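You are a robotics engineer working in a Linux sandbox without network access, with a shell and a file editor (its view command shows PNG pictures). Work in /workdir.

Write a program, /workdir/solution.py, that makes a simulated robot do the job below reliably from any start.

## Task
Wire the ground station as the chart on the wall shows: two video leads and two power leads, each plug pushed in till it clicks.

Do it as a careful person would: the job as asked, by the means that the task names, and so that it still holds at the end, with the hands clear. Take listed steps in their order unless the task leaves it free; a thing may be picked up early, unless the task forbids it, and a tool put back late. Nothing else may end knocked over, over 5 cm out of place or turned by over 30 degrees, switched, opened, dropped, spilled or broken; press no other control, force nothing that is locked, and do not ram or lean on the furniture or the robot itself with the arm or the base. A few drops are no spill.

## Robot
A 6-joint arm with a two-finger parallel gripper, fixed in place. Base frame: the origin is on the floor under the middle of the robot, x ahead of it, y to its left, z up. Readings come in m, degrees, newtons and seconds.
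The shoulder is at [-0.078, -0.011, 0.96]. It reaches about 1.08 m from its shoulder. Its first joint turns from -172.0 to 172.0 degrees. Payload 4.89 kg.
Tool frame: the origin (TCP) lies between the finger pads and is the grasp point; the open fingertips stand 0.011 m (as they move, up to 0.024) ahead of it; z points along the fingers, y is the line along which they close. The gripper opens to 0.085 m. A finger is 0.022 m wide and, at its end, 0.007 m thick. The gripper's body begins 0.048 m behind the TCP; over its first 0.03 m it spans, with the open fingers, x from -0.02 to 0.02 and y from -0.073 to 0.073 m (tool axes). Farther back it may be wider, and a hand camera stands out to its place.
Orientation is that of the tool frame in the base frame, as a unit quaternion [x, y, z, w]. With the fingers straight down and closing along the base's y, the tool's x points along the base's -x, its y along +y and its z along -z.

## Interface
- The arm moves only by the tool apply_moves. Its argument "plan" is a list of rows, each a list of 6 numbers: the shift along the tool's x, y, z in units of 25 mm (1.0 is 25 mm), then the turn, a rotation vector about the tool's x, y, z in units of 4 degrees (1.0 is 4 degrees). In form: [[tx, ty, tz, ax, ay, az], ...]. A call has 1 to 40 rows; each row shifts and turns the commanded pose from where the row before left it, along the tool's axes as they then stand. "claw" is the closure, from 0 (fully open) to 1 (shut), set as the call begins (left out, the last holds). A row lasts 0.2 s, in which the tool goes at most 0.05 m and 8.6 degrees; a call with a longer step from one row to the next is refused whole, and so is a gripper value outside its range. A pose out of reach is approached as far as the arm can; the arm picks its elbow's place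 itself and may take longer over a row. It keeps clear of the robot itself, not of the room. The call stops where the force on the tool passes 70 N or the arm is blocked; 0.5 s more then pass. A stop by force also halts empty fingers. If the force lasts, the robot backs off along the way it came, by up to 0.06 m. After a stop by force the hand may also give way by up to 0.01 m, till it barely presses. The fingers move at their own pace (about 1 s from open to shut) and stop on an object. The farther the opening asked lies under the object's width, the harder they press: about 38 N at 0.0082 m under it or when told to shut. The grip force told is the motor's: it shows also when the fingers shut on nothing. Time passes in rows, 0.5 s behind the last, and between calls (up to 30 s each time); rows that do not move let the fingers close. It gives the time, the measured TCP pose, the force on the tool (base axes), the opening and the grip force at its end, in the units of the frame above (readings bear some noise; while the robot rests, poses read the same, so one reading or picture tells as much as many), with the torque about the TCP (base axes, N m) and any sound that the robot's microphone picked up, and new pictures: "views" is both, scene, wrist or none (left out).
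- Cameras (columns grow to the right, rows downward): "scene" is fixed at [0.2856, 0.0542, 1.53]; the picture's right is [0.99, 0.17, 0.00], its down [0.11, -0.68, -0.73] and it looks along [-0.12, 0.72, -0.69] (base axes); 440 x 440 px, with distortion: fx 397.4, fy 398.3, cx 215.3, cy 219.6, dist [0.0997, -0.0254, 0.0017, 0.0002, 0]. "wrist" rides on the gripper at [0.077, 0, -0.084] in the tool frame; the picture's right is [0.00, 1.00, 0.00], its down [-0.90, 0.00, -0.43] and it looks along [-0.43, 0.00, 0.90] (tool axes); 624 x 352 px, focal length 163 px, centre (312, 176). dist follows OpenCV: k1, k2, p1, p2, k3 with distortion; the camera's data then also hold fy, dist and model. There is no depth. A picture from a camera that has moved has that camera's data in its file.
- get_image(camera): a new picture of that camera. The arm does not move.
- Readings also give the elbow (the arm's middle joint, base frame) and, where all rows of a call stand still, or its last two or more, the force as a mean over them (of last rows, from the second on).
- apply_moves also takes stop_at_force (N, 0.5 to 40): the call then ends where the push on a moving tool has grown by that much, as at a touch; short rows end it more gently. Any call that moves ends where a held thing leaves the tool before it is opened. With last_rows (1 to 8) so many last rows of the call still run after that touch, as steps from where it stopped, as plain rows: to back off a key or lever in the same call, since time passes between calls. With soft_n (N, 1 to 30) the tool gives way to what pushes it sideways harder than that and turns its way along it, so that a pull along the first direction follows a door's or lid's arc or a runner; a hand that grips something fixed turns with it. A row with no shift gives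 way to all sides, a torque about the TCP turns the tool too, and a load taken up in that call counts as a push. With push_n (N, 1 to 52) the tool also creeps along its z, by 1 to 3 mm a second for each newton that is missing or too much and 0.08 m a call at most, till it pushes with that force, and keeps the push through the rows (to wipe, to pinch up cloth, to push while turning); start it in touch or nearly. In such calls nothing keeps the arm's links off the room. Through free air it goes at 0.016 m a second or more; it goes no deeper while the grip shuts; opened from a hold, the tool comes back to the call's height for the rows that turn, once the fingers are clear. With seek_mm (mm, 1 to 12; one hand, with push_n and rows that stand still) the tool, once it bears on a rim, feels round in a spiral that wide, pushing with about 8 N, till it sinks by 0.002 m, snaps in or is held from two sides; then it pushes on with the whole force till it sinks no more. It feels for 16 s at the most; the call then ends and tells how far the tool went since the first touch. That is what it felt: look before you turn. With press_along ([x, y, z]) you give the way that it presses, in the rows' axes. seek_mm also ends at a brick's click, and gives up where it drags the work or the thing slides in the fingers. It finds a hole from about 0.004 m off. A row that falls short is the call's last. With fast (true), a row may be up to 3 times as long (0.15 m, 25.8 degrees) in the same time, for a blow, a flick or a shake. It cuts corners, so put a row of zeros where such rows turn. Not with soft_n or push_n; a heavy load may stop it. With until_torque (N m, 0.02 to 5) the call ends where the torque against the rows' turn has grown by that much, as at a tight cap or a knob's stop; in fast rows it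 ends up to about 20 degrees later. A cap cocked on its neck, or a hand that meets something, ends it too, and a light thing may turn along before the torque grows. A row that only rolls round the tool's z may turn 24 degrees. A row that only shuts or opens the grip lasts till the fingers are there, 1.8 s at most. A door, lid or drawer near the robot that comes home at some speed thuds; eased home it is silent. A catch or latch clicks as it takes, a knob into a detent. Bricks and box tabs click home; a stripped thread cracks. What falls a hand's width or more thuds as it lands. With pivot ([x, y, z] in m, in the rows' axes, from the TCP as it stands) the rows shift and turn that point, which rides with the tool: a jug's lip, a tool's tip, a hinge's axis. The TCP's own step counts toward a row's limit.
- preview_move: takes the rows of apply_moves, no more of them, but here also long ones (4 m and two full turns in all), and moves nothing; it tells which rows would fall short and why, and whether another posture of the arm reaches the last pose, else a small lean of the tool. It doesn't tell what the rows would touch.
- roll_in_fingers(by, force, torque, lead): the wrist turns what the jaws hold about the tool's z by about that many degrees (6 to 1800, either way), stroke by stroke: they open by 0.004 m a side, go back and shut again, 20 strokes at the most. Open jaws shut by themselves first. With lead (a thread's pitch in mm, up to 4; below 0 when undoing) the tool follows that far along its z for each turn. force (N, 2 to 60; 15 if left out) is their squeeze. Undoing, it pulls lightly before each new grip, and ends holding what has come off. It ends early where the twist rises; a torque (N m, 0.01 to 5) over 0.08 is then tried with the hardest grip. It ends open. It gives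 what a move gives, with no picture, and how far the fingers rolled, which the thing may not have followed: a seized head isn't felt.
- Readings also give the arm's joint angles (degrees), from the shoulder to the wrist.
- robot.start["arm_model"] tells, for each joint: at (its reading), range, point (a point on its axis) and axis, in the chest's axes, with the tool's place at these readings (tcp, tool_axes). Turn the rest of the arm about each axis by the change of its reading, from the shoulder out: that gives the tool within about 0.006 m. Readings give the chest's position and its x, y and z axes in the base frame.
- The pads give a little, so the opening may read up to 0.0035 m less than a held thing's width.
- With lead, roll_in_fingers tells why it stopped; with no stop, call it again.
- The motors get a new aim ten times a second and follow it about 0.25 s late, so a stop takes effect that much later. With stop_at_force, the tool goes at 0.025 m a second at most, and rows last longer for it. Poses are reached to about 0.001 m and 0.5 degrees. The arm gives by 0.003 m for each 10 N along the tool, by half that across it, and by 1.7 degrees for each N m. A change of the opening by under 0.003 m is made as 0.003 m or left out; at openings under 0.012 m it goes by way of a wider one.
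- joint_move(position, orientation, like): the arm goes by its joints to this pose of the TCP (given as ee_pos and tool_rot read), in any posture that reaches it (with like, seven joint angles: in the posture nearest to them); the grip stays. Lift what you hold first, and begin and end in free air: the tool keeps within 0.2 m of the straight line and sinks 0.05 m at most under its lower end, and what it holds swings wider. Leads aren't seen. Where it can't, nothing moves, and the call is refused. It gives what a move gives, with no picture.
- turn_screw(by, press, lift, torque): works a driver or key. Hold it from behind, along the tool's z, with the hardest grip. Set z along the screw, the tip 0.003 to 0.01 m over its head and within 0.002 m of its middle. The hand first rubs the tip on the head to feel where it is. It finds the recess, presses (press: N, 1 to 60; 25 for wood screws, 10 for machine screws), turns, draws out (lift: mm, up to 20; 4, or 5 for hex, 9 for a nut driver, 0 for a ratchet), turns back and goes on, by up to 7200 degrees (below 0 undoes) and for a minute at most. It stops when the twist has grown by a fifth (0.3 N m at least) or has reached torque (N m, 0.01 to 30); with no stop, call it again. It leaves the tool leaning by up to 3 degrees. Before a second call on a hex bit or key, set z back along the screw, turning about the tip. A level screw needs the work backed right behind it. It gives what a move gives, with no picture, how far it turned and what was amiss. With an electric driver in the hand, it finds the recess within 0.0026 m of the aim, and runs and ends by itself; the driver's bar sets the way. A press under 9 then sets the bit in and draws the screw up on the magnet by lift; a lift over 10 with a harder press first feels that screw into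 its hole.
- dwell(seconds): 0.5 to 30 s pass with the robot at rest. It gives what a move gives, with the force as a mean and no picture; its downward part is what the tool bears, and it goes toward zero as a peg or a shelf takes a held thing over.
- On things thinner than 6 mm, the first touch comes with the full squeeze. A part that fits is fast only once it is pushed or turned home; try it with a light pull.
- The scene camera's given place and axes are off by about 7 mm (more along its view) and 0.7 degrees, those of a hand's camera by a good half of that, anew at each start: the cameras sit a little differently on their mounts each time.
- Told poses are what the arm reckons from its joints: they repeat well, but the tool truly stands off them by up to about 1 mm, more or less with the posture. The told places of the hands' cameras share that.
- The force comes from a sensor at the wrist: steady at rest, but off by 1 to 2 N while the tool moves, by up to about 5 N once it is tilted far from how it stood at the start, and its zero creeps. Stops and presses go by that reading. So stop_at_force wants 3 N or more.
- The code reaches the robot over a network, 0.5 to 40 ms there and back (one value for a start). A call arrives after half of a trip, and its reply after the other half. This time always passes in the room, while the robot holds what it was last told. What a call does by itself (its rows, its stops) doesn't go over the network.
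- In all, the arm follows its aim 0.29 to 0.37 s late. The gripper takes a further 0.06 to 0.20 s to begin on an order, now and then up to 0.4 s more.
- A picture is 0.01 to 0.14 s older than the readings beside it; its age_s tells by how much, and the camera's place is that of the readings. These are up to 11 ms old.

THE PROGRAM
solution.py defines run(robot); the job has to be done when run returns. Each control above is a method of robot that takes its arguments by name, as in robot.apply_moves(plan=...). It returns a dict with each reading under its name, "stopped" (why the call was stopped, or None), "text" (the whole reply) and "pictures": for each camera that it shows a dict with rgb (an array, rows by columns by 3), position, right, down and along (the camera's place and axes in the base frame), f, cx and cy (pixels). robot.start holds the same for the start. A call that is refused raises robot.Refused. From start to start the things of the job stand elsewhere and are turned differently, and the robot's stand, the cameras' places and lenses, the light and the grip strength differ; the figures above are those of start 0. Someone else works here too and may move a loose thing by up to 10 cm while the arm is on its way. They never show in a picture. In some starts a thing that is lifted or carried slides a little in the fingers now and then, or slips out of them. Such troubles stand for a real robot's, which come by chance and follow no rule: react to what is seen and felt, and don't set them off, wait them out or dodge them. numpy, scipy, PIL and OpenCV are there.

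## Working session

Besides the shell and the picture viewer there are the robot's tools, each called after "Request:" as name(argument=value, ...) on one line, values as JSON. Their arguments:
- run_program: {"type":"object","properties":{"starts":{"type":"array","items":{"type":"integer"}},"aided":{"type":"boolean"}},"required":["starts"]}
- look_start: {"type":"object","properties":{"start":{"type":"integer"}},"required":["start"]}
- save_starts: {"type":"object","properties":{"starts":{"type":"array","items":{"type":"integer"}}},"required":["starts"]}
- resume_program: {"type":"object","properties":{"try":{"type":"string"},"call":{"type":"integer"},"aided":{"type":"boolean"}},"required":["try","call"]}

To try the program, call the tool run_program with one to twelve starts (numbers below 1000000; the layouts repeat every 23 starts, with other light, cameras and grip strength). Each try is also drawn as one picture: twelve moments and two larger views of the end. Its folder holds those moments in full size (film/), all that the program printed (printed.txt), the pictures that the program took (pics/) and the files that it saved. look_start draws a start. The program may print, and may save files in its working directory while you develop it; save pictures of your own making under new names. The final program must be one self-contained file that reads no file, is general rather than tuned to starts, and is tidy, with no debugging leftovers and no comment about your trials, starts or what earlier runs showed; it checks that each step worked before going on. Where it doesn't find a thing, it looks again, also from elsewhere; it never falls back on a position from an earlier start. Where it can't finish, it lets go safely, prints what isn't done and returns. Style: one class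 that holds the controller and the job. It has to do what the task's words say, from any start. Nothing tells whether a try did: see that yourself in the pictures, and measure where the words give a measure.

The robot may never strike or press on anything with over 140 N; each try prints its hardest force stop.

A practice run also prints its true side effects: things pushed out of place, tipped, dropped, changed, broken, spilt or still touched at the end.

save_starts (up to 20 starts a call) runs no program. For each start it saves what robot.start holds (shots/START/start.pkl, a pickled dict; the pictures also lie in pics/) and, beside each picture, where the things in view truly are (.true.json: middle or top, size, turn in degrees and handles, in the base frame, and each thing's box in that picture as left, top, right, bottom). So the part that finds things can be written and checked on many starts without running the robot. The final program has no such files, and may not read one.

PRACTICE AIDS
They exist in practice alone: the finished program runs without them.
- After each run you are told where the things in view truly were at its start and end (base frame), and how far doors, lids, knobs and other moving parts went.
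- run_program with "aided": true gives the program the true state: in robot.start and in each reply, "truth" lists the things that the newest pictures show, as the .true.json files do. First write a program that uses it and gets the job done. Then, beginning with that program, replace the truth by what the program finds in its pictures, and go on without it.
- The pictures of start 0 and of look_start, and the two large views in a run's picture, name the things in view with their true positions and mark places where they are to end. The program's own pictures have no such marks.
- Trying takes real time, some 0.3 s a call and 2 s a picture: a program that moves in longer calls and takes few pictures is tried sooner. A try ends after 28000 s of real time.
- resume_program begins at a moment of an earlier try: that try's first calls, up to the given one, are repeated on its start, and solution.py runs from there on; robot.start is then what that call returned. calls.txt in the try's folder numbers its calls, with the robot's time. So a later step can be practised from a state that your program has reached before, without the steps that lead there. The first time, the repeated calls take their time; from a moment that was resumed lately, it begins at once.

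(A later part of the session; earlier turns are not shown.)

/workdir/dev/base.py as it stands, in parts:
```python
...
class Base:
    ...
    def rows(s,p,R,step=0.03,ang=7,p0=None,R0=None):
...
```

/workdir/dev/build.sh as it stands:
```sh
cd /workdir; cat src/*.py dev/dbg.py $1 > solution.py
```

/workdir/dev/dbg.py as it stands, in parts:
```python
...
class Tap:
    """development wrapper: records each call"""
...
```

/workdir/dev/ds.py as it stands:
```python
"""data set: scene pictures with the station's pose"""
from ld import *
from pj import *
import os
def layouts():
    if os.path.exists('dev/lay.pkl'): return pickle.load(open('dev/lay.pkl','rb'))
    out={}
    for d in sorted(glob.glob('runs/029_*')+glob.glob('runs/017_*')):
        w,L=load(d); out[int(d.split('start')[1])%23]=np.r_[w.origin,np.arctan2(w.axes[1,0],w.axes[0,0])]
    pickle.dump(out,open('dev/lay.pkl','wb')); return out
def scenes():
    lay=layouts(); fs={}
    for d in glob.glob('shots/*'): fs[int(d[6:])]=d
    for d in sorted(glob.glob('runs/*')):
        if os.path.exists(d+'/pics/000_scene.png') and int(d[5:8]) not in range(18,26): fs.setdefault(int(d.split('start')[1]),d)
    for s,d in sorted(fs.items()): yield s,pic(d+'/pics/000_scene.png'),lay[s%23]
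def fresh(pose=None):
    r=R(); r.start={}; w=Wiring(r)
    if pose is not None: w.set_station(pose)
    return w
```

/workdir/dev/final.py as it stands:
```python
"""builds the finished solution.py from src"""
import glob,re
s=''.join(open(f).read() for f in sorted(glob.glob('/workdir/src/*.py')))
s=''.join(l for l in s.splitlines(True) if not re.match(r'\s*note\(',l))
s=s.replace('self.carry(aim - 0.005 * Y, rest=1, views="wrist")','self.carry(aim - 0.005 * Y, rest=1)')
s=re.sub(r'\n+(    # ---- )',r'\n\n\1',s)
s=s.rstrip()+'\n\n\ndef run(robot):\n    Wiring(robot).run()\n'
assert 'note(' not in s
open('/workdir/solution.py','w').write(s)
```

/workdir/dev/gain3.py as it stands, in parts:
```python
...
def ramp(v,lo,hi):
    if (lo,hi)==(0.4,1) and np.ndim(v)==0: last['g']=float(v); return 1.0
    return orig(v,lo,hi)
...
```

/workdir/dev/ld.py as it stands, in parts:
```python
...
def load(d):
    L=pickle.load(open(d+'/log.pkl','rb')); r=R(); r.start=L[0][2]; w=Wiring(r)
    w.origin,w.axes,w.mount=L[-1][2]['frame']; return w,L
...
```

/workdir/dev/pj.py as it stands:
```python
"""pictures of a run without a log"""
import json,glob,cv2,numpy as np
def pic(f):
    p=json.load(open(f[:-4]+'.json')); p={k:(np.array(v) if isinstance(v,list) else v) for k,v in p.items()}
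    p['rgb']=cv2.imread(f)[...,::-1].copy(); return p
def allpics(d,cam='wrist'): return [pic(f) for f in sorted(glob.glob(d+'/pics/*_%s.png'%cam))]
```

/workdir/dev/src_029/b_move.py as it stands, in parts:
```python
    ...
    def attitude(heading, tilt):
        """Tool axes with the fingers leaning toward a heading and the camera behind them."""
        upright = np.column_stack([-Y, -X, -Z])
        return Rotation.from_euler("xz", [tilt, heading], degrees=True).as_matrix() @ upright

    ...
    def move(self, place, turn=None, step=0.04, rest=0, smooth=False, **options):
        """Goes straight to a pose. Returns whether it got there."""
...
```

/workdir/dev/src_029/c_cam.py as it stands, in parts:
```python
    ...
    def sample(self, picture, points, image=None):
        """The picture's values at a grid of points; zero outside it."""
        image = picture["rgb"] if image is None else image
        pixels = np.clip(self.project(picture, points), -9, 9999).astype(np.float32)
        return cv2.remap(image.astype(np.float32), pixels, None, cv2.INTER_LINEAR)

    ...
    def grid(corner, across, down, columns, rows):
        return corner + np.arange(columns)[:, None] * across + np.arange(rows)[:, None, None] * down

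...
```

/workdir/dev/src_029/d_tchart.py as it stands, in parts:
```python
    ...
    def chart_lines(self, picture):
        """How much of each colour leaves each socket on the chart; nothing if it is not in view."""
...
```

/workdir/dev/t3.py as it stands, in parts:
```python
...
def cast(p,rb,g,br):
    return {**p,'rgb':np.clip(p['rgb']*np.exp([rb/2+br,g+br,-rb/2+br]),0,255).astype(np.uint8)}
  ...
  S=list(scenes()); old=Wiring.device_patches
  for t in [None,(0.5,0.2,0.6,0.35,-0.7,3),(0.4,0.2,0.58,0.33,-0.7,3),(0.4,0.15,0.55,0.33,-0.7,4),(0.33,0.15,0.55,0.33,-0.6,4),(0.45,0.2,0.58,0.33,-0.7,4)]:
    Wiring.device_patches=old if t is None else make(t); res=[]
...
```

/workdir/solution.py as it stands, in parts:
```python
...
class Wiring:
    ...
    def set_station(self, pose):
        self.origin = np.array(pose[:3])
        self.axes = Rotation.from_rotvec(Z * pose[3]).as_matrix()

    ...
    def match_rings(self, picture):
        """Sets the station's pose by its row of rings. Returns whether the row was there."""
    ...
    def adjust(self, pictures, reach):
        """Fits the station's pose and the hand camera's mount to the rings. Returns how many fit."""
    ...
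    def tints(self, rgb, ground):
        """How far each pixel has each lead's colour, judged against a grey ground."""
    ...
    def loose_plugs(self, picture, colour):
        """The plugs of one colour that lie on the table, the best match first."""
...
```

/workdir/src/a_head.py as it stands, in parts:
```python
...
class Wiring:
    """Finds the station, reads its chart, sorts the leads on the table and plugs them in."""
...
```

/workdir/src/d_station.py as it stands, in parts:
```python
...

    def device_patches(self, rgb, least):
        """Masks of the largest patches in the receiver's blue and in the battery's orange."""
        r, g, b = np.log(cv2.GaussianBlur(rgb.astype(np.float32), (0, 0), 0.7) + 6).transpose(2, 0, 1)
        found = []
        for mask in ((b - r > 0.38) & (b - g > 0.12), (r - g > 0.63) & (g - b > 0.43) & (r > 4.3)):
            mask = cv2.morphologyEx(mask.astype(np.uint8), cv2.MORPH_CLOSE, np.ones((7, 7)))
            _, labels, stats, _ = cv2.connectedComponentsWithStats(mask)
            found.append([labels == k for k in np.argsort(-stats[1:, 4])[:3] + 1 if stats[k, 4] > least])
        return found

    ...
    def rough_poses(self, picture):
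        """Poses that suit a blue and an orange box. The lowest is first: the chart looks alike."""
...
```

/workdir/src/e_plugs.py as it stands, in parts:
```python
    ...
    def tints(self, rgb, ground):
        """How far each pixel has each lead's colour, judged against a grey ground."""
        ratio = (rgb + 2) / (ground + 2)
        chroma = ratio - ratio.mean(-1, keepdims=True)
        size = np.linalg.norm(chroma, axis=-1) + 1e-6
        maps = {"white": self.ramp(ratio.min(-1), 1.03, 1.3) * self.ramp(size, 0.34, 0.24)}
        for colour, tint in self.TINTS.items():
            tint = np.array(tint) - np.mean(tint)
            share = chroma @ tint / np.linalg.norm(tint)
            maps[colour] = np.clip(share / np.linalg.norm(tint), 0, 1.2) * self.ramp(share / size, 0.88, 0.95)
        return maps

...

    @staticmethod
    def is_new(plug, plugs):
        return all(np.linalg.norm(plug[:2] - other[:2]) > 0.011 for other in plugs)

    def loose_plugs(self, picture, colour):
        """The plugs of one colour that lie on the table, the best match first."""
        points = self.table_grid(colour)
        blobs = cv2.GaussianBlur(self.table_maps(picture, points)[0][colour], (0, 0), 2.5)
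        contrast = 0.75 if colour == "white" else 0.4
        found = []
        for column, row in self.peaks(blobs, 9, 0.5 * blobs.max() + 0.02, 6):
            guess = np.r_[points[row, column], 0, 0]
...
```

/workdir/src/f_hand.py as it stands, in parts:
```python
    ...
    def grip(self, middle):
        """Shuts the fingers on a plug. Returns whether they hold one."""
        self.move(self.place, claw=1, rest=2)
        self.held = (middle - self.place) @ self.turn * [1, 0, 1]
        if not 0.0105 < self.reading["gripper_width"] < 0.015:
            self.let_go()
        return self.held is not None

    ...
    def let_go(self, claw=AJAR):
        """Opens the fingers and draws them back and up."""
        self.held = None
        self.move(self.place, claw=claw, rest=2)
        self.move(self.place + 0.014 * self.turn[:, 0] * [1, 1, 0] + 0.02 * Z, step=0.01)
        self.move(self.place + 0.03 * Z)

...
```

```bash
cd /workdir && cd dev && python3 - <<'E'
from ed import *
E
cd .. && python3 - <<'E'
def sub(p,a,b):
    s=open(p).read(); assert s.count(a)==1,(a,s.count(a)); open(p,'w').write(s.replace(a,b))
p='src/d_station.py'
sub(p,'''    def device_patches(self, rgb, least):
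''','''    @staticmethod
    def balanced(rgb):
        """Log colours against the picture's bright greys, which takes out the light's own cast."""
        tones = np.log(cv2.GaussianBlur(rgb.astype(np.float32), (0, 0), 0.7) + 6)
        pixels = tones[::3, ::3].reshape(-1, 3)
        bright = pixels[pixels.sum(1) >= np.median(pixels.sum(1))]
        by_warmth = np.argsort(bright[:, 0] - bright[:, 2])
        return tones - bright[by_warmth[len(bright) // 10:len(bright) // 3]].mean(0)

    def device_patches(self, rgb, least):
''')
sub(p,"""        r, g, b = np.log(cv2.GaussianBlur(rgb.astype(np.float32), (0, 0), 0.7) + 6).transpose(2, 0, 1)
""","""        r, g, b = self.balanced(rgb).transpose(2, 0, 1)
""")
sub(p,"((b - r > 0.38) & (b - g > 0.12), (r - g > 0.63) & (g - b > 0.43) & (r > 4.3))","((b - r > 0.5) & (b - g > 0.2), (r - g > 0.6) & (g - b > 0.35) & (r > -0.7))")
E
python3 dev/final.py; cat > dev/t4.py <<'E'
from ds import *
from t3 import cast
lay=layouts(); want={'yellow':[0,2],'red':[1,4],'green':[5,7]}
D=sorted(glob.glob('runs/032_*')+glob.glob('runs/031_*')+glob.glob('runs/030_*')+glob.glob('runs/029_*')+glob.glob('runs/017_*'))
for c in ((0,0,0),(0.2,0.05,0.2),(-0.25,-0.05,-0.35),(0.15,-0.08,-0.3),(-0.2,0.08,0.3)):
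    out=[];E=[];bad=[]
    for d in D:
        s=int(d.split('start')[1]); pose=lay[s%23]; P=allpics(d)[:12]
        ps=fresh().rough_poses(cast(P[1],*c)); E.append(np.linalg.norm(ps[0][:3]-pose[:3]) if ps else 9)
        for p in P:
            if p['along'][2]>0.0:
                w=fresh(pose); p=cast(p,*c); A=w.chart_lines(p)
                rgb=w.sample(p,w.grid(np.array([-0.15,0.14,0.55]),X*0.001,-Z*0.001,750,400))
                n=[int(x[0].sum()) if x else 0 for x in w.device_patches(rgb,300)]
                if not A: bad.append((s,n)); continue
                row=n[:]
                for k,v in A.items():
                    o=np.argsort(v)[-3:]
                    if sorted(o[1:])!=want[k]: bad.append((s,k))
                    row+= [v[o[1]]-2*v[o[0]]]
                out.append(row)
    print(c,len(out),'min',np.min(out,0).round(1),'max',np.max(out,0).round(1),'bad',bad[:6],'| wrist rough',np.sort(E)[[len(E)//2,-3,-2,-1]].round(3),flush=True)
E
time python3 dev/t4.py
```

```text
(0, 0, 0) 58 min [5.129e+03 4.065e+03 1.500e+00 1.900e+00 1.300e+00] max [7.641e+03 7.358e+03 2.900e+00 3.000e+00 2.300e+00] bad [] | wrist rough [0.009 0.017 0.017 0.022]
(0.2, 0.05, 0.2) 56 min [ 4.165e+03  4.442e+03  1.400e+00  1.500e+00 -1.000e-01] max [7.697e+03 8.689e+03 3.300e+00 3.300e+00 2.200e+00] bad [(128, [0, 2923]), (131, [2225, 5287]), (178873, 'green')] | wrist rough [0.01  0.039 9.    9.   ]
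(-0.25, -0.05, -0.35) 58 min [5.009e+03 3.974e+03 1.500e+00 1.900e+00 1.300e+00] max [7.505e+03 7.199e+03 2.900e+00 3.000e+00 2.300e+00] bad [] | wrist rough [0.008 0.019 0.02  0.022]
(0.15, -0.08, -0.3) 58 min [5.137e+03 3.883e+03 1.500e+00 1.900e+00 1.400e+00] max [7.657e+03 7.067e+03 2.900e+00 3.000e+00 2.400e+00] bad [] | wrist rough [0.009 0.018 0.018 0.024]
(-0.2, 0.08, 0.3) 44 min [5.158e+03 3.216e+03 1.400e+00 1.800e+00 1.000e-01] max [7.553e+03 7.644e+03 2.800e+00 3.200e+00 3.200e+00] bad [(103, [4861, 1573]), (104, [5927, 1855]), (107, [7155, 0]), (115, [6060, 1391]), (12, [6873, 2962]), (20, [5203, 1657])] | wrist rough [9.0e-03 1.8e-02 2.4e-02 9.0e+00]
real	2m44.694s
user	2m34.470s
sys	0m10.373s
```

```bash
cd /workdir && cat > dev/t5.py <<'E'
from ds import *
from t3 import cast
lay=layouts(); want={'yellow':[0,2],'red':[1,4],'green':[5,7]}
D=sorted(glob.glob('runs/032_*')+glob.glob('runs/031_*')+glob.glob('runs/030_*')+glob.glob('runs/029_*')+glob.glob('runs/017_*'))
def lines(self,picture,dbg):
    rgb=self.sample(picture,self.grid(np.array([-0.15,0.14,0.55]),X*0.001,-Z*0.001,750,400))
    ratio=rgb/(np.median(rgb,(0,1))+2)
    blueness=cv2.blur(ratio[...,2]-ratio[...,0],(105,105))
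    row,left=np.unravel_index(blueness.argmax(),blueness.shape)
    right=blueness[row].argmin(); panel=(right-left)/2
    strip=rgb[row+60:row+76]
    dbg+=[row,left,right,blueness.max(),blueness[row].min()]
    if not 80<panel<150 or len(strip)<16: return {}
    maps=self.tints(strip,np.median(strip[:,left:right],(0,1)))
    columns=[left+panel*(s//2+0.46*(s%2-0.5)) for s in range(8)]
    windows=np.abs(np.arange(750)[:,None]-columns)<10.5
    return {c:maps[c].mean(0)@windows for c in self.TINTS}
C=[]
for d in D:
    s=int(d.split('start')[1])
    for f in sorted(glob.glob(d+'/pics/01[0-4]_wrist.png')):
        p=pic(f)
        if p['along'][2]>0: C.append((s,p))
for c in ((0,0,0),(0.2,0.05,0.2),(-0.25,-0.05,-0.35),(-0.2,0.08,0.3)):
    out=[];bad=[]
    for s,p in C:
        row=[]; A=lines(fresh(lay[s%23]),cast(p,*c),row)
        if not A: bad.append((s,np.round(row,1).tolist())); continue
        for k,v in A.items():
            o=np.argsort(v)[-3:]
            if sorted(o[1:])!=want[k] or v[o[1]]-2*v[o[0]]<0.4: bad.append((s,k))
            row+=[v[o[1]]-2*v[o[0]]]
        out.append(row)
    np.set_printoptions(suppress=True)
    print(c,len(out),'min',np.min(out,0).round(1),'max',np.max(out,0).round(1),'bad',len(bad),bad[:4],flush=True)
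w=fresh(lay[C[0][0]%23]); rgb=w.sample(C[0][1],w.grid(np.array([-0.15,0.14,0.55]),X*0.001,-Z*0.001,750,400)); m=w.device_patches(rgb,3000)[0][0]
print(np.argwhere(m).min(0),np.argwhere(m).max(0))
E
python3 dev/t5.py; cat > dev/t6.py <<'E'
from ds import *
from t3 import cast
import solution
D=['runs/032_start178873','runs/031_start128','runs/031_start131','runs/032_start464651','runs/031_start126','runs/032_start575006']
lay=layouts()
for d in D:
    s=int(d.split('start')[1]); P=allpics(d); o=[]
    for c in ((0,0,0),(0.1,0,0.15),(-0.15,0,-0.4),(0,0,0.3)):
        w=fresh(); ps=[cast(P[1],*c)]; w.set_station(w.rough_poses(allpics(d,'scene')[-1])[0]); ok=w.match_rings(ps[0])
        for p in P[2:8]: ps.append(cast(p,*c)); w.adjust(ps,0.016 if len(ps)<4 else 0.007)
        n=w.adjust(ps,0.003); e=np.linalg.norm(w.origin-lay[s%23][:3])*1000
        t=''
        if len(P)>20:
            for col in ('white','yellow','red','green'): t+=str(len(w.loose_plugs(cast(P[9],*c),col)))
            t+='/'+str(len(w.loose_plugs(cast(P[-14],*c),'white')))
        o.append('%d n%d e%.1f %s'%(ok,n,e,t))
    print(s,*o,sep=' | ',flush=True)
E
python3 dev/t6.py
```

```text
(0, 0, 0) 58 min [160.  198.  421.    0.3  -0.5   0.   -0.4   1.3] max [185.  214.  432.    0.4  -0.3   3.1   3.    3. ] bad 3 [(128, 'yellow'), (131, 'yellow'), (131, 'red')]
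(0.2, 0.05, 0.2) 58 min [153.  199.  421.    0.3  -0.5  -1.6  -2.    0.6] max [183.  218.  432.    0.5  -0.3   3.    3.3   4.7] bad 50 [(100, 'yellow'), (103, 'yellow'), (104, 'yellow'), (107, 'yellow')]
(-0.25, -0.05, -0.35) 58 min [160.  198.  421.    0.3  -0.5  -0.   -0.3   1.3] max [185.  214.  432.    0.4  -0.3   3.1   3.    3. ] bad 3 [(128, 'yellow'), (131, 'yellow'), (131, 'red')]
(-0.2, 0.08, 0.3) 58 min [157.  198.  421.    0.3  -0.5  -2.   -2.2   0.6] max [183.  216.  432.    0.4  -0.3   2.8   3.    4.3] bad 17 [(117, 'yellow'), (119, 'yellow'), (129, 'yellow'), (129, 'red')]
[132 161] [233 260]
178873 | 1 n40 e1.5  | 1 n40 e1.5  | 1 n40 e1.5  | 1 n40 e1.5 
128 | 1 n45 e1.4 2222/2 | 1 n43 e1.4 0222/0 | 1 n45 e1.4 2222/2 | 1 n41 e1.4 0222/0
131 | 1 n43 e1.6 2222/2 | 1 n44 e1.6 0222/1 | 1 n43 e1.6 2222/2 | 1 n43 e1.6 0222/0
464651 | 1 n36 e1.7 2222/2 | 1 n36 e1.7 2222/1 | 1 n36 e1.7 2222/2 | 1 n36 e1.7 0222/0
126 | 1 n43 e0.8 2222/2 | 1 n43 e0.8 2222/2 | 1 n43 e0.8 2222/2 | 1 n43 e0.8 2222/2
575006 | 1 n48 e1.7 2222/2 | 1 n48 e1.7 2222/2 | 1 n48 e1.7 2222/2 | 1 n48 e1.7 2222/2
```

```bash
cd /workdir && cat > dev/t7.py <<'E'
from ds import *
lay=layouts(); rows={}
for d in sorted(glob.glob('runs/*')):
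    s=int(d.split('start')[1])
    if s in rows or int(d[5:8]) in range(18,26): continue
    for f in sorted(glob.glob(d+'/pics/*_wrist.json'))[5:16]:
        j=json.load(open(f)); w=fresh(lay[s%23]); c=(np.array(j['position'])-w.origin)@w.axes
        if 0.3<c[2]<0.34 and j['along'][2]<-0.85:
            p=pic(f[:-5]+'.png'); g=w.sample(p,w.grid(np.array([0,-0.25,0]),X*.003,Y*.003,190,70)).reshape(-1,3)
            rows[s]=(np.median(g,0),np.percentile(g,92,axis=0),np.sort(g[np.argsort(g[:,2])[-40:]],0)[20]); break
S=sorted(rows,key=lambda s:rows[s][0][0]); print(len(S),[int(rows[s][0][0]) for s in S])
for s in S[-5:]+S[:2]: print(s,*[r.round() for r in rows[s]])
E
python3 dev/t7.py
```

```text
70 [105, 117, 117, 118, 119, 120, 120, 120, 122, 122, 123, 126, 126, 127, 127, 127, 128, 129, 129, 131, 131, 131, 131, 132, 133, 133, 134, 135, 136, 137, 138, 138, 139, 140, 142, 143, 144, 144, 145, 145, 146, 146, 146, 148, 150, 150, 151, 152, 153, 153, 154, 154, 154, 154, 155, 155, 155, 157, 158, 159, 164, 167, 172, 174, 176, 178, 178, 181, 199, 213]
103 [179. 166. 147.] [192. 181. 162.] [255. 247. 221.]
18 [179. 166. 147.] [200. 185. 164.] [253. 250. 228.]
989015 [181. 167. 151.] [200. 186. 167.] [255. 253. 232.]
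131 [199. 189. 162.] [221. 209. 181.] [255. 255. 240.]
128 [213. 202. 179.] [233. 224. 200.] [255. 255. 251.]
102 [106. 106.  98.] [133. 135. 129.] [191. 188. 174.]
3 [117. 109.  95.] [135. 127. 112.] [184. 168. 145.]
```

```bash
cd /workdir && python3 - <<'E'
def sub(p,a,b):
    s=open(p).read(); assert s.count(a)==1,(a,s.count(a)); open(p,'w').write(s.replace(a,b))
p='src/e_plugs.py'
sub(p,"""        ratio = (rgb + 2) / (ground + 2)
        chroma""","""        ratio = (rgb + 2) / (ground + 2)
        clipped = self.ramp(rgb, 240, 250)
        ratio += clipped * (ratio.max(-1, keepdims=True) - ratio)
        chroma""")
sub(p,"""        maps = {"white": self.ramp(ratio.min(-1), 1.03, 1.3) * self.ramp(size, 0.34, 0.24)}
""","""        lighter = np.maximum(self.ramp(ratio, 1.03, 1.3), clipped).min(-1)
        maps = {"white": lighter * self.ramp(size, 0.34, 0.24)}
""")
sub('dev/t5.py',"""    strip=rgb[row+60:row+76]
""","""    foot=row+np.diff(rgb[row:row+100,max(left-45,0):left+45,0].mean(1)).argmax()
    strip=rgb[foot+8:foot+24]; row=foot
""")
sub('dev/t5.py',"""for c in ((0,0,0),(0.2,0.05,0.2),(-0.25,-0.05,-0.35),(-0.2,0.08,0.3)):""","""for lines in (lines,lambda w,p,dbg:w.chart_lines(p)):
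  for c in ((0,0,0),(0.2,0.05,0.2),(-0.25,-0.05,-0.35),(-0.2,0.08,0.3),(0,0,0.3)):""")
E
python3 dev/final.py; python3 dev/t5.py; python3 dev/t6.py
```

```text
(0, 0, 0) 58 min [222.  198.  421.    0.3  -0.2  -0.    1.9   1.3] max [273.  214.  432.    0.4  -0.    2.9   3.    2.4] bad 5 [(100, 'yellow'), (1, 'yellow'), (17, 'yellow'), (125, 'yellow')]
(0.2, 0.05, 0.2) 58 min [222.  199.  421.    0.3  -0.2   0.    1.5   0.1] max [265.  218.  432.    0.5  -0.1   3.3   3.9   2.3] bad 8 [(103, 'green'), (1, 'yellow'), (128, 'green'), (129, 'green')]
(-0.25, -0.05, -0.35) 58 min [222.  198.  421.    0.3  -0.2  -0.    1.9   1.3] max [273.  214.  432.    0.4  -0.    2.9   3.    2.4] bad 5 [(100, 'yellow'), (1, 'yellow'), (17, 'yellow'), (125, 'yellow')]
(-0.2, 0.08, 0.3) 58 min [222.  198.  421.    0.3  -0.3  -0.    1.5   0.3] max [273.  216.  432.    0.4  -0.    2.8   3.4   4.2] bad 6 [(100, 'yellow'), (1, 'yellow'), (17, 'yellow'), (125, 'yellow')]
(0, 0, 0.3) 58 min [222.  199.  421.    0.2  -0.2   0.    1.6   0.1] max [265.  218.  432.    0.4  -0.1   3.3   4.1   2.7] bad 4 [(103, 'green'), (1, 'yellow'), (178873, 'green'), (178873, 'green')]
(0, 0, 0) 58 min [1.5 1.9 1.3] max [2.9 3.  2.3] bad 0 []
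(0.2, 0.05, 0.2) 56 min [1.3 1.5 0. ] max [3.4 3.3 2.2] bad 7 [(103, 'green'), (128, []), (129, 'green'), (131, [])]
(-0.25, -0.05, -0.35) 58 min [1.5 1.9 1.3] max [2.9 3.  2.3] bad 0 []
(-0.2, 0.08, 0.3) 44 min [1.3 1.8 0. ] max [2.9 3.2 3.3] bad 15 [(103, []), (104, []), (107, []), (115, [])]
(0, 0, 0.3) 56 min [1.1 1.6 0.1] max [3.4 4.1 2.7] bad 6 [(103, 'green'), (128, []), (131, []), (178873, 'green')]
[132 161] [233 260]
178873 | 1 n40 e1.5  | 1 n40 e1.5  | 1 n40 e1.5  | 1 n40 e1.5 
128 | 1 n45 e1.4 2222/2 | 1 n43 e1.4 2222/2 | 1 n45 e1.4 2222/2 | 1 n41 e1.4 0222/0
131 | 1 n43 e1.6 2222/2 | 1 n44 e1.6 2222/2 | 1 n43 e1.6 2222/2 | 1 n43 e1.6 0222/0
464651 | 1 n36 e1.7 2222/2 | 1 n36 e1.7 2222/2 | 1 n36 e1.7 2222/2 | 1 n36 e1.7 2222/2
126 | 1 n43 e0.8 2222/2 | 1 n43 e0.8 2222/2 | 1 n43 e0.8 2222/2 | 1 n43 e0.8 2222/2
575006 | 1 n48 e1.7 2222/2 | 1 n48 e1.7 2222/2 | 1 n48 e1.7 2222/2 | 1 n48 e1.7 2222/2
```

```bash
cd /workdir && python3 - <<'E'
def sub(p,a,b):
    s=open(p).read(); assert s.count(a)==1,(a,s.count(a)); open(p,'w').write(s.replace(a,b))
sub('dev/t5.py',"foot=row+np.diff(rgb[row:row+100,max(left-45,0):left+45,0].mean(1)).argmax()","foot=row+(rgb[row:,max(left-45,0):left+45,0].mean(1)>0.75*np.median(rgb[...,0])).argmax()")
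sub('dev/t5.py',"for lines in (lines,lambda w,p,dbg:w.chart_lines(p)):","for lines in (lines,):")
sub('dev/t5.py',"(0,0,0.3)):","(0,0,0.3),(0.1,0,0.15),(0,0,0.15)):")
sub('dev/t5.py',"bad[:4]","bad[:8]")
E
python3 dev/t5.py
```

```text
(0, 0, 0) 58 min [160.  198.  421.    0.3  -0.3   1.5   1.9   0.3] max [241.  214.  432.    0.4  -0.1   3.3  16.5   2.3] bad 6 [(128, 'yellow'), (128, 'red'), (128, 'green'), (131, 'yellow'), (131, 'red'), (131, 'green')]
(0.2, 0.05, 0.2) 58 min [154.  199.  421.    0.3  -0.4   1.3   1.7  -1.2] max [239.  218.  432.    0.5  -0.1   8.1  18.5   2.3] bad 66 [(103, 'yellow'), (103, 'red'), (103, 'green'), (104, 'yellow'), (104, 'red'), (104, 'green'), (107, 'yellow'), (107, 'red')]
(-0.25, -0.05, -0.35) 58 min [160.  198.  421.    0.3  -0.3   1.4   1.9   0.3] max [241.  214.  432.    0.4  -0.1   3.4  16.6   2.4] bad 6 [(128, 'yellow'), (128, 'red'), (128, 'green'), (131, 'yellow'), (131, 'red'), (131, 'green')]
(-0.2, 0.08, 0.3) 58 min [159.  198.  421.    0.3  -0.3   0.1   1.5  -0.3] max [239.  216.  432.    0.4  -0.1   7.2  17.8   4.3] bad 19 [(119, 'yellow'), (119, 'red'), (119, 'green'), (129, 'yellow'), (115001, 'yellow'), (115001, 'red'), (115001, 'green'), (178873, 'yellow')]
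(0, 0, 0.3) 58 min [154.  199.  421.    0.2  -0.4   1.3   1.9  -0.9] max [239.  218.  432.    0.4  -0.1   7.6  18.6   2.3] bad 66 [(103, 'yellow'), (103, 'red'), (103, 'green'), (104, 'yellow'), (104, 'red'), (104, 'green'), (107, 'yellow'), (107, 'red')]
(0.1, 0, 0.15) 58 min [155.  198.  421.    0.3  -0.3   0.5   1.9  -0.6] max [239.  217.  432.    0.4  -0.1   7.   17.4   2.3] bad 42 [(103, 'yellow'), (103, 'red'), (103, 'green'), (104, 'yellow'), (104, 'red'), (104, 'green'), (119, 'yellow'), (119, 'red')]
(0, 0, 0.15) 58 min [155.  198.  421.    0.3  -0.4   1.5   1.2  -1.1] max [241.  216.  432.    0.4  -0.1   9.   18.    2.3] bad 30 [(104, 'yellow'), (104, 'red'), (104, 'green'), (117, 'yellow'), (117, 'red'), (117, 'green'), (119, 'yellow'), (119, 'red')]
[132 161] [233 260]
```

```bash
cd /workdir && python3 - <<'E'
def sub(p,a,b):
    s=open(p).read(); assert s.count(a)==1,(a,s.count(a)); open(p,'w').write(s.replace(a,b))
sub('src/d_station.py',"pixels = tones[::3, ::3].reshape(-1, 3)","pixels = tones[::3, ::3][rgb[::3, ::3].max(-1) < 250]")
sub('dev/t5.py',"for lines in (lines,):","for lines in (lambda w,p,dbg:w.chart_lines(p),):")
sub('dev/t5.py',"(0,0,0.15)):","(0,0,0.15),(0.25,0.05,0),(-0.3,-0.05,0),(0,0,-0.6)):")
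sub('dev/t3.py',"for t in [None,(0.5,0.2,0.6,0.35,-0.7,3),(0.4,0.2,0.58,0.33,-0.7,3),(0.4,0.15,0.55,0.33,-0.7,4),(0.33,0.15,0.55,0.33,-0.6,4),(0.45,0.2,0.58,0.33,-0.7,4)]:","for t in [None]:")
E
python3 dev/final.py; python3 dev/t5.py; python3 dev/t3.py
```

```text
(0, 0, 0) 58 min [1.5 1.9 1.3] max [2.9 3.  2.3] bad 0 []
(0.2, 0.05, 0.2) 55 min [1.3 1.5 0.1] max [3.4 3.2 2.2] bad 8 [(103, 'green'), (128, []), (129, 'green'), (131, []), (178873, 'green'), (178873, 'green'), (464651, []), (720206, 'green')]
(-0.25, -0.05, -0.35) 58 min [1.5 1.9 1.3] max [2.9 3.  2.3] bad 0 []
(-0.2, 0.08, 0.3) 57 min [0.2 1.4 0.2] max [2.9 3.6 3.7] bad 3 [(128, []), (129, 'yellow'), (23021, 'green')]
(0, 0, 0.3) 55 min [1.1 1.6 0.1] max [3.4 3.8 2.7] bad 7 [(103, 'green'), (128, []), (131, []), (178873, 'green'), (178873, 'green'), (23021, 'green'), (464651, [])]
(0.1, 0, 0.15) 57 min [1.5 1.  0.8] max [3.  3.2 2.3] bad 1 [(128, [])]
(0, 0, 0.15) 58 min [1.6 1.2 1.2] max [3.  3.4 2.3] bad 0 []
(0.25, 0.05, 0) 58 min [1.6 1.1 0.9] max [2.9 2.9 2.4] bad 0 []
(-0.3, -0.05, 0) 58 min [1.5 1.9 1.2] max [2.9 3.  2.3] bad 0 []
(0, 0, -0.6) 58 min [1.5 1.9 1.4] max [2.9 3.  2.4] bad 0 []
[132 161] [233 260]
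None | [0.024 0.06 ] n2 [(5,5,0.14),(9,124,0.14)] | [0.027 0.066] n3  | [0.023 0.054] n2 
```

```bash
cd /workdir && cat dev/res.py; cat > dev/e8.py <<'E'
def run(robot):
    t=Tap(robot); w=Wiring(t); t.w=w
    w.set_station(np.array(POSE))
    o=t.get_image(camera='wrist'); w.move(np.array([0.33,-0.06,0.2]),w.attitude(0,0),views='wrist',claw=0.7)
    for x in w.reading['truth']:
        if 'plug' in x['name']: print(x['name'],(((np.array(x['centre'])-w.origin)@w.axes)*1000).round(1),{k:v for k,v in x.items() if k in('tilt','foot_top_z','yaw')})
    for socket in (7,5):
        place = w.SOCKETS[socket] + [0, -0.031, 0.02]
        w.move(place + 0.07 * Z, w.attitude(0, w.TILT), claw=w.AJAR)
        w.move(place, step=0.005, stop_at_force=6)
        w.grip(place - 0.02 * Z); print('grip',socket,w.reading['gripper_width'],w.reading.get('heard'))
        p=w.place
        for k in range(1,9):
            w.move(p-0.001*k*Y,rest=2); print(k,(np.array(w.reading['force'])@w.axes).round(1),w.reading.get('heard'))
        w.let_go()
E
python3 - <<'E'
import pickle
lay=pickle.load(open('/workdir/dev/lay.pkl','rb'))
open('/workdir/dev/e8.py','a').write('POSE=%r\n'%lay[348477%23].tolist())
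E
sh dev/build.sh dev/e8.py
```

```text
import glob
def resumed(robot,pats=('017_start100','017_start105','017_start106','016_start2')):
    t=Tap(robot); w=Wiring(t); t.w=w
    for d in pats:
        for n,kw,o in pickle.load(open('/workdir/runs/%s/log.pkl'%d,'rb'))[1:]:
            if 'ee_pos' in o and np.abs(np.array(o['ee_pos'])-robot.start['ee_pos']).max()<0.0008 and abs(o['clock']-robot.start['clock'])<3:
                w.origin,w.axes,w.mount=o['frame']
    w.wiring={'yellow':[0,2],'red':[1,4],'white':[3,6],'green':[5,7]}
    return t,w
def say(w,tag):
    o=w.reading; R=w.turn
    s=''
    if 'truth' in o and o.get('pictures'):
        P=[x for x in o['truth'] if 'plug' in x['name']]; x=min(P,key=lambda x:np.linalg.norm(np.array(x['centre'])-o['ee_pos']))
        s='true %s yaw %s tilt %s'%(((np.array(x['centre'])-w.origin)@w.axes*1000).round(1),x.get('yaw'),x.get('tilt'))
    print(tag,(w.place*1000).round(1),'tilt %.1f'%np.degrees(np.arcsin(-R[2,0])),'F',(np.array(o['force'])@w.axes).round(1),'T',(np.array(o['torque'])@w.axes).round(2),o.get('heard',''),(o['stopped'] or '')[:70],s)
```

Request:
resume_program(try="032_start348477", call=224, aided=true)

```text
start 348477: the program ran to its end; ended at 519 s after 30 calls; force stops 0; side effects: none; picture: runs/037_start348477/film.png
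truly, at the start (base frame, m): yellow video lead middle [0.197, 0.5, 0.743]; yellow video plug middle [0.296, 0.565, 0.746], turned -68.0 degrees; yellow video plug middle [0.314, 0.522, 0.746], turned -68.0 degrees; white video lead middle [0.11, 0.652, 0.743]; white video plug middle [0.162, 0.759, 0.746], turned -37.0 degrees; white video plug middle [0.198, 0.732, 0.746], turned -37.0 degrees; red power lead middle [0.132, 0.566, 0.743]; red power plug middle [0.205, 0.658, 0.746], turned -50.0 degrees; red power plug middle [0.234, 0.623, 0.746], turned -50.0 degrees; green power lead middle [-0.007, 0.756, 0.743]; green power plug middle [0.091, 0.819, 0.746], turned -69.0 degrees; green power plug middle [0.108, 0.776, 0.746], turned -69.0 degrees; address label middle [0.507, 0.125, 0.815], turned -45.0 degrees; label feeder middle [0.534, 0.152, 0.777], turned -45.0 degrees
truly, at the end (base frame, m): yellow video lead middle [0.082, 0.761, 0.763]; yellow video plug middle [0.117, 0.882, 0.786], turned -45.0 degrees; yellow video plug middle [0.206, 0.794, 0.786], turned -45.0 degrees; white video lead middle [0.244, 0.612, 0.762]; white video plug middle [0.243, 0.757, 0.786], turned -45.0 degrees; white video plug middle [0.39, 0.61, 0.786], turned -45.0 degrees; red power lead middle [0.159, 0.71, 0.773]; red power plug middle [0.292, 0.704, 0.786], turned -45.0 degrees; red power plug middle [0.153, 0.844, 0.786], turned -45.0 degrees; green power lead middle [0.291, 0.54, 0.752]; green power plug middle [0.325, 0.662, 0.786], turned -44.0 degrees; green power plug middle [0.42, 0.563, 0.751], turned -55.0 degrees
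yellow video plug [  0.3 -13.8  45.8] {'yaw': -45.0, 'tilt': 90, 'foot_top_z': [0.779, 0.793]}
yellow video plug [125.4 -12.8  45.8] {'yaw': -45.0, 'tilt': 90, 'foot_top_z': [0.779, 0.793]}
white video plug [177.8 -12.7  45.8] {'yaw': -45.0, 'tilt': 90, 'foot_top_z': [0.779, 0.793]}
white video plug [385.6 -12.3  45.8] {'yaw': -45.0, 'tilt': 90, 'foot_top_z': [0.779, 0.793]}
red power plug [249.9 -15.4  45.8] {'yaw': -45.0, 'tilt': 91, 'foot_top_z': [0.779, 0.793]}
red power plug [ 52.6 -15.1  45.8] {'yaw': -45.0, 'tilt': 90, 'foot_top_z': [0.779, 0.793]}
green power plug [302.2 -15.3  45.8] {'yaw': -45.0, 'tilt': 89, 'foot_top_z': [0.779, 0.793]}
green power plug [437.3 -15.7  43.8] {'yaw': -45.0, 'tilt': 95, 'foot_top_z': [0.776, 0.793]}
grip 7 0.0132 None
1 [0.6 2.8 0.9] None
2 [-0.6  5.3  0.9] None
3 [-0.7  8.8  0.9] None
4 [-1.3 -2.9  0.7] pop
5 [ 0.2 -7.2  0.5] None
6 [ 0.  -7.4  0.5] None
7 [-1.3 -6.7  0.5] None
8 [-2.3 -3.5  0.7] None
grip 5 0.0132 None
1 [-0.4 -1.5  0.7] None
2 [-1.1  5.4  1. ] None
3 [-0.4  7.6  0.9] None
4 [-0.7 -0.3  1.3] None
5 [-0.6 -4.6  2.3] None
6 [-0.8 -4.8  2.4] None
7 [-0.9 -4.6  2.2] None
8 [-2.2 -2.5  1.2] None
```

```bash
cd /workdir && python3 dev/final.py && rm -rf dev/src_038 && cp -r src dev/src_038 && cp solution.py dev/final_038.py && diff dev/final_031.py solution.py; grep -nE "note|Tap|open\(|pickle|truth" solution.py
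```

```text
150a151,159
>     @staticmethod
>     def balanced(rgb):
>         """Log colours against the picture's bright greys, which takes out the light's own cast."""
>         tones = np.log(cv2.GaussianBlur(rgb.astype(np.float32), (0, 0), 0.7) + 6)
>         pixels = tones[::3, ::3][rgb[::3, ::3].max(-1) < 250]
>         bright = pixels[pixels.sum(1) >= np.median(pixels.sum(1))]
>         by_warmth = np.argsort(bright[:, 0] - bright[:, 2])
>         return tones - bright[by_warmth[len(bright) // 10:len(bright) // 3]].mean(0)
> 
153c162
<         r, g, b = np.log(cv2.GaussianBlur(rgb.astype(np.float32), (0, 0), 0.7) + 6).transpose(2, 0, 1)
---
>         r, g, b = self.balanced(rgb).transpose(2, 0, 1)
155c164
<         for mask in ((b - r > 0.38) & (b - g > 0.12), (r - g > 0.63) & (g - b > 0.43) & (r > 4.3)):
---
>         for mask in ((b - r > 0.5) & (b - g > 0.2), (r - g > 0.6) & (g - b > 0.35) & (r > -0.7)):
331a341,342
>         clipped = self.ramp(rgb, 240, 250)
>         ratio += clipped * (ratio.max(-1, keepdims=True) - ratio)
334c345,346
<         maps = {"white": self.ramp(ratio.min(-1), 1.03, 1.3) * self.ramp(size, 0.34, 0.24)}
---
>         lighter = np.maximum(self.ramp(ratio, 1.03, 1.3), clipped).min(-1)
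>         maps = {"white": lighter * self.ramp(size, 0.34, 0.24)}
```

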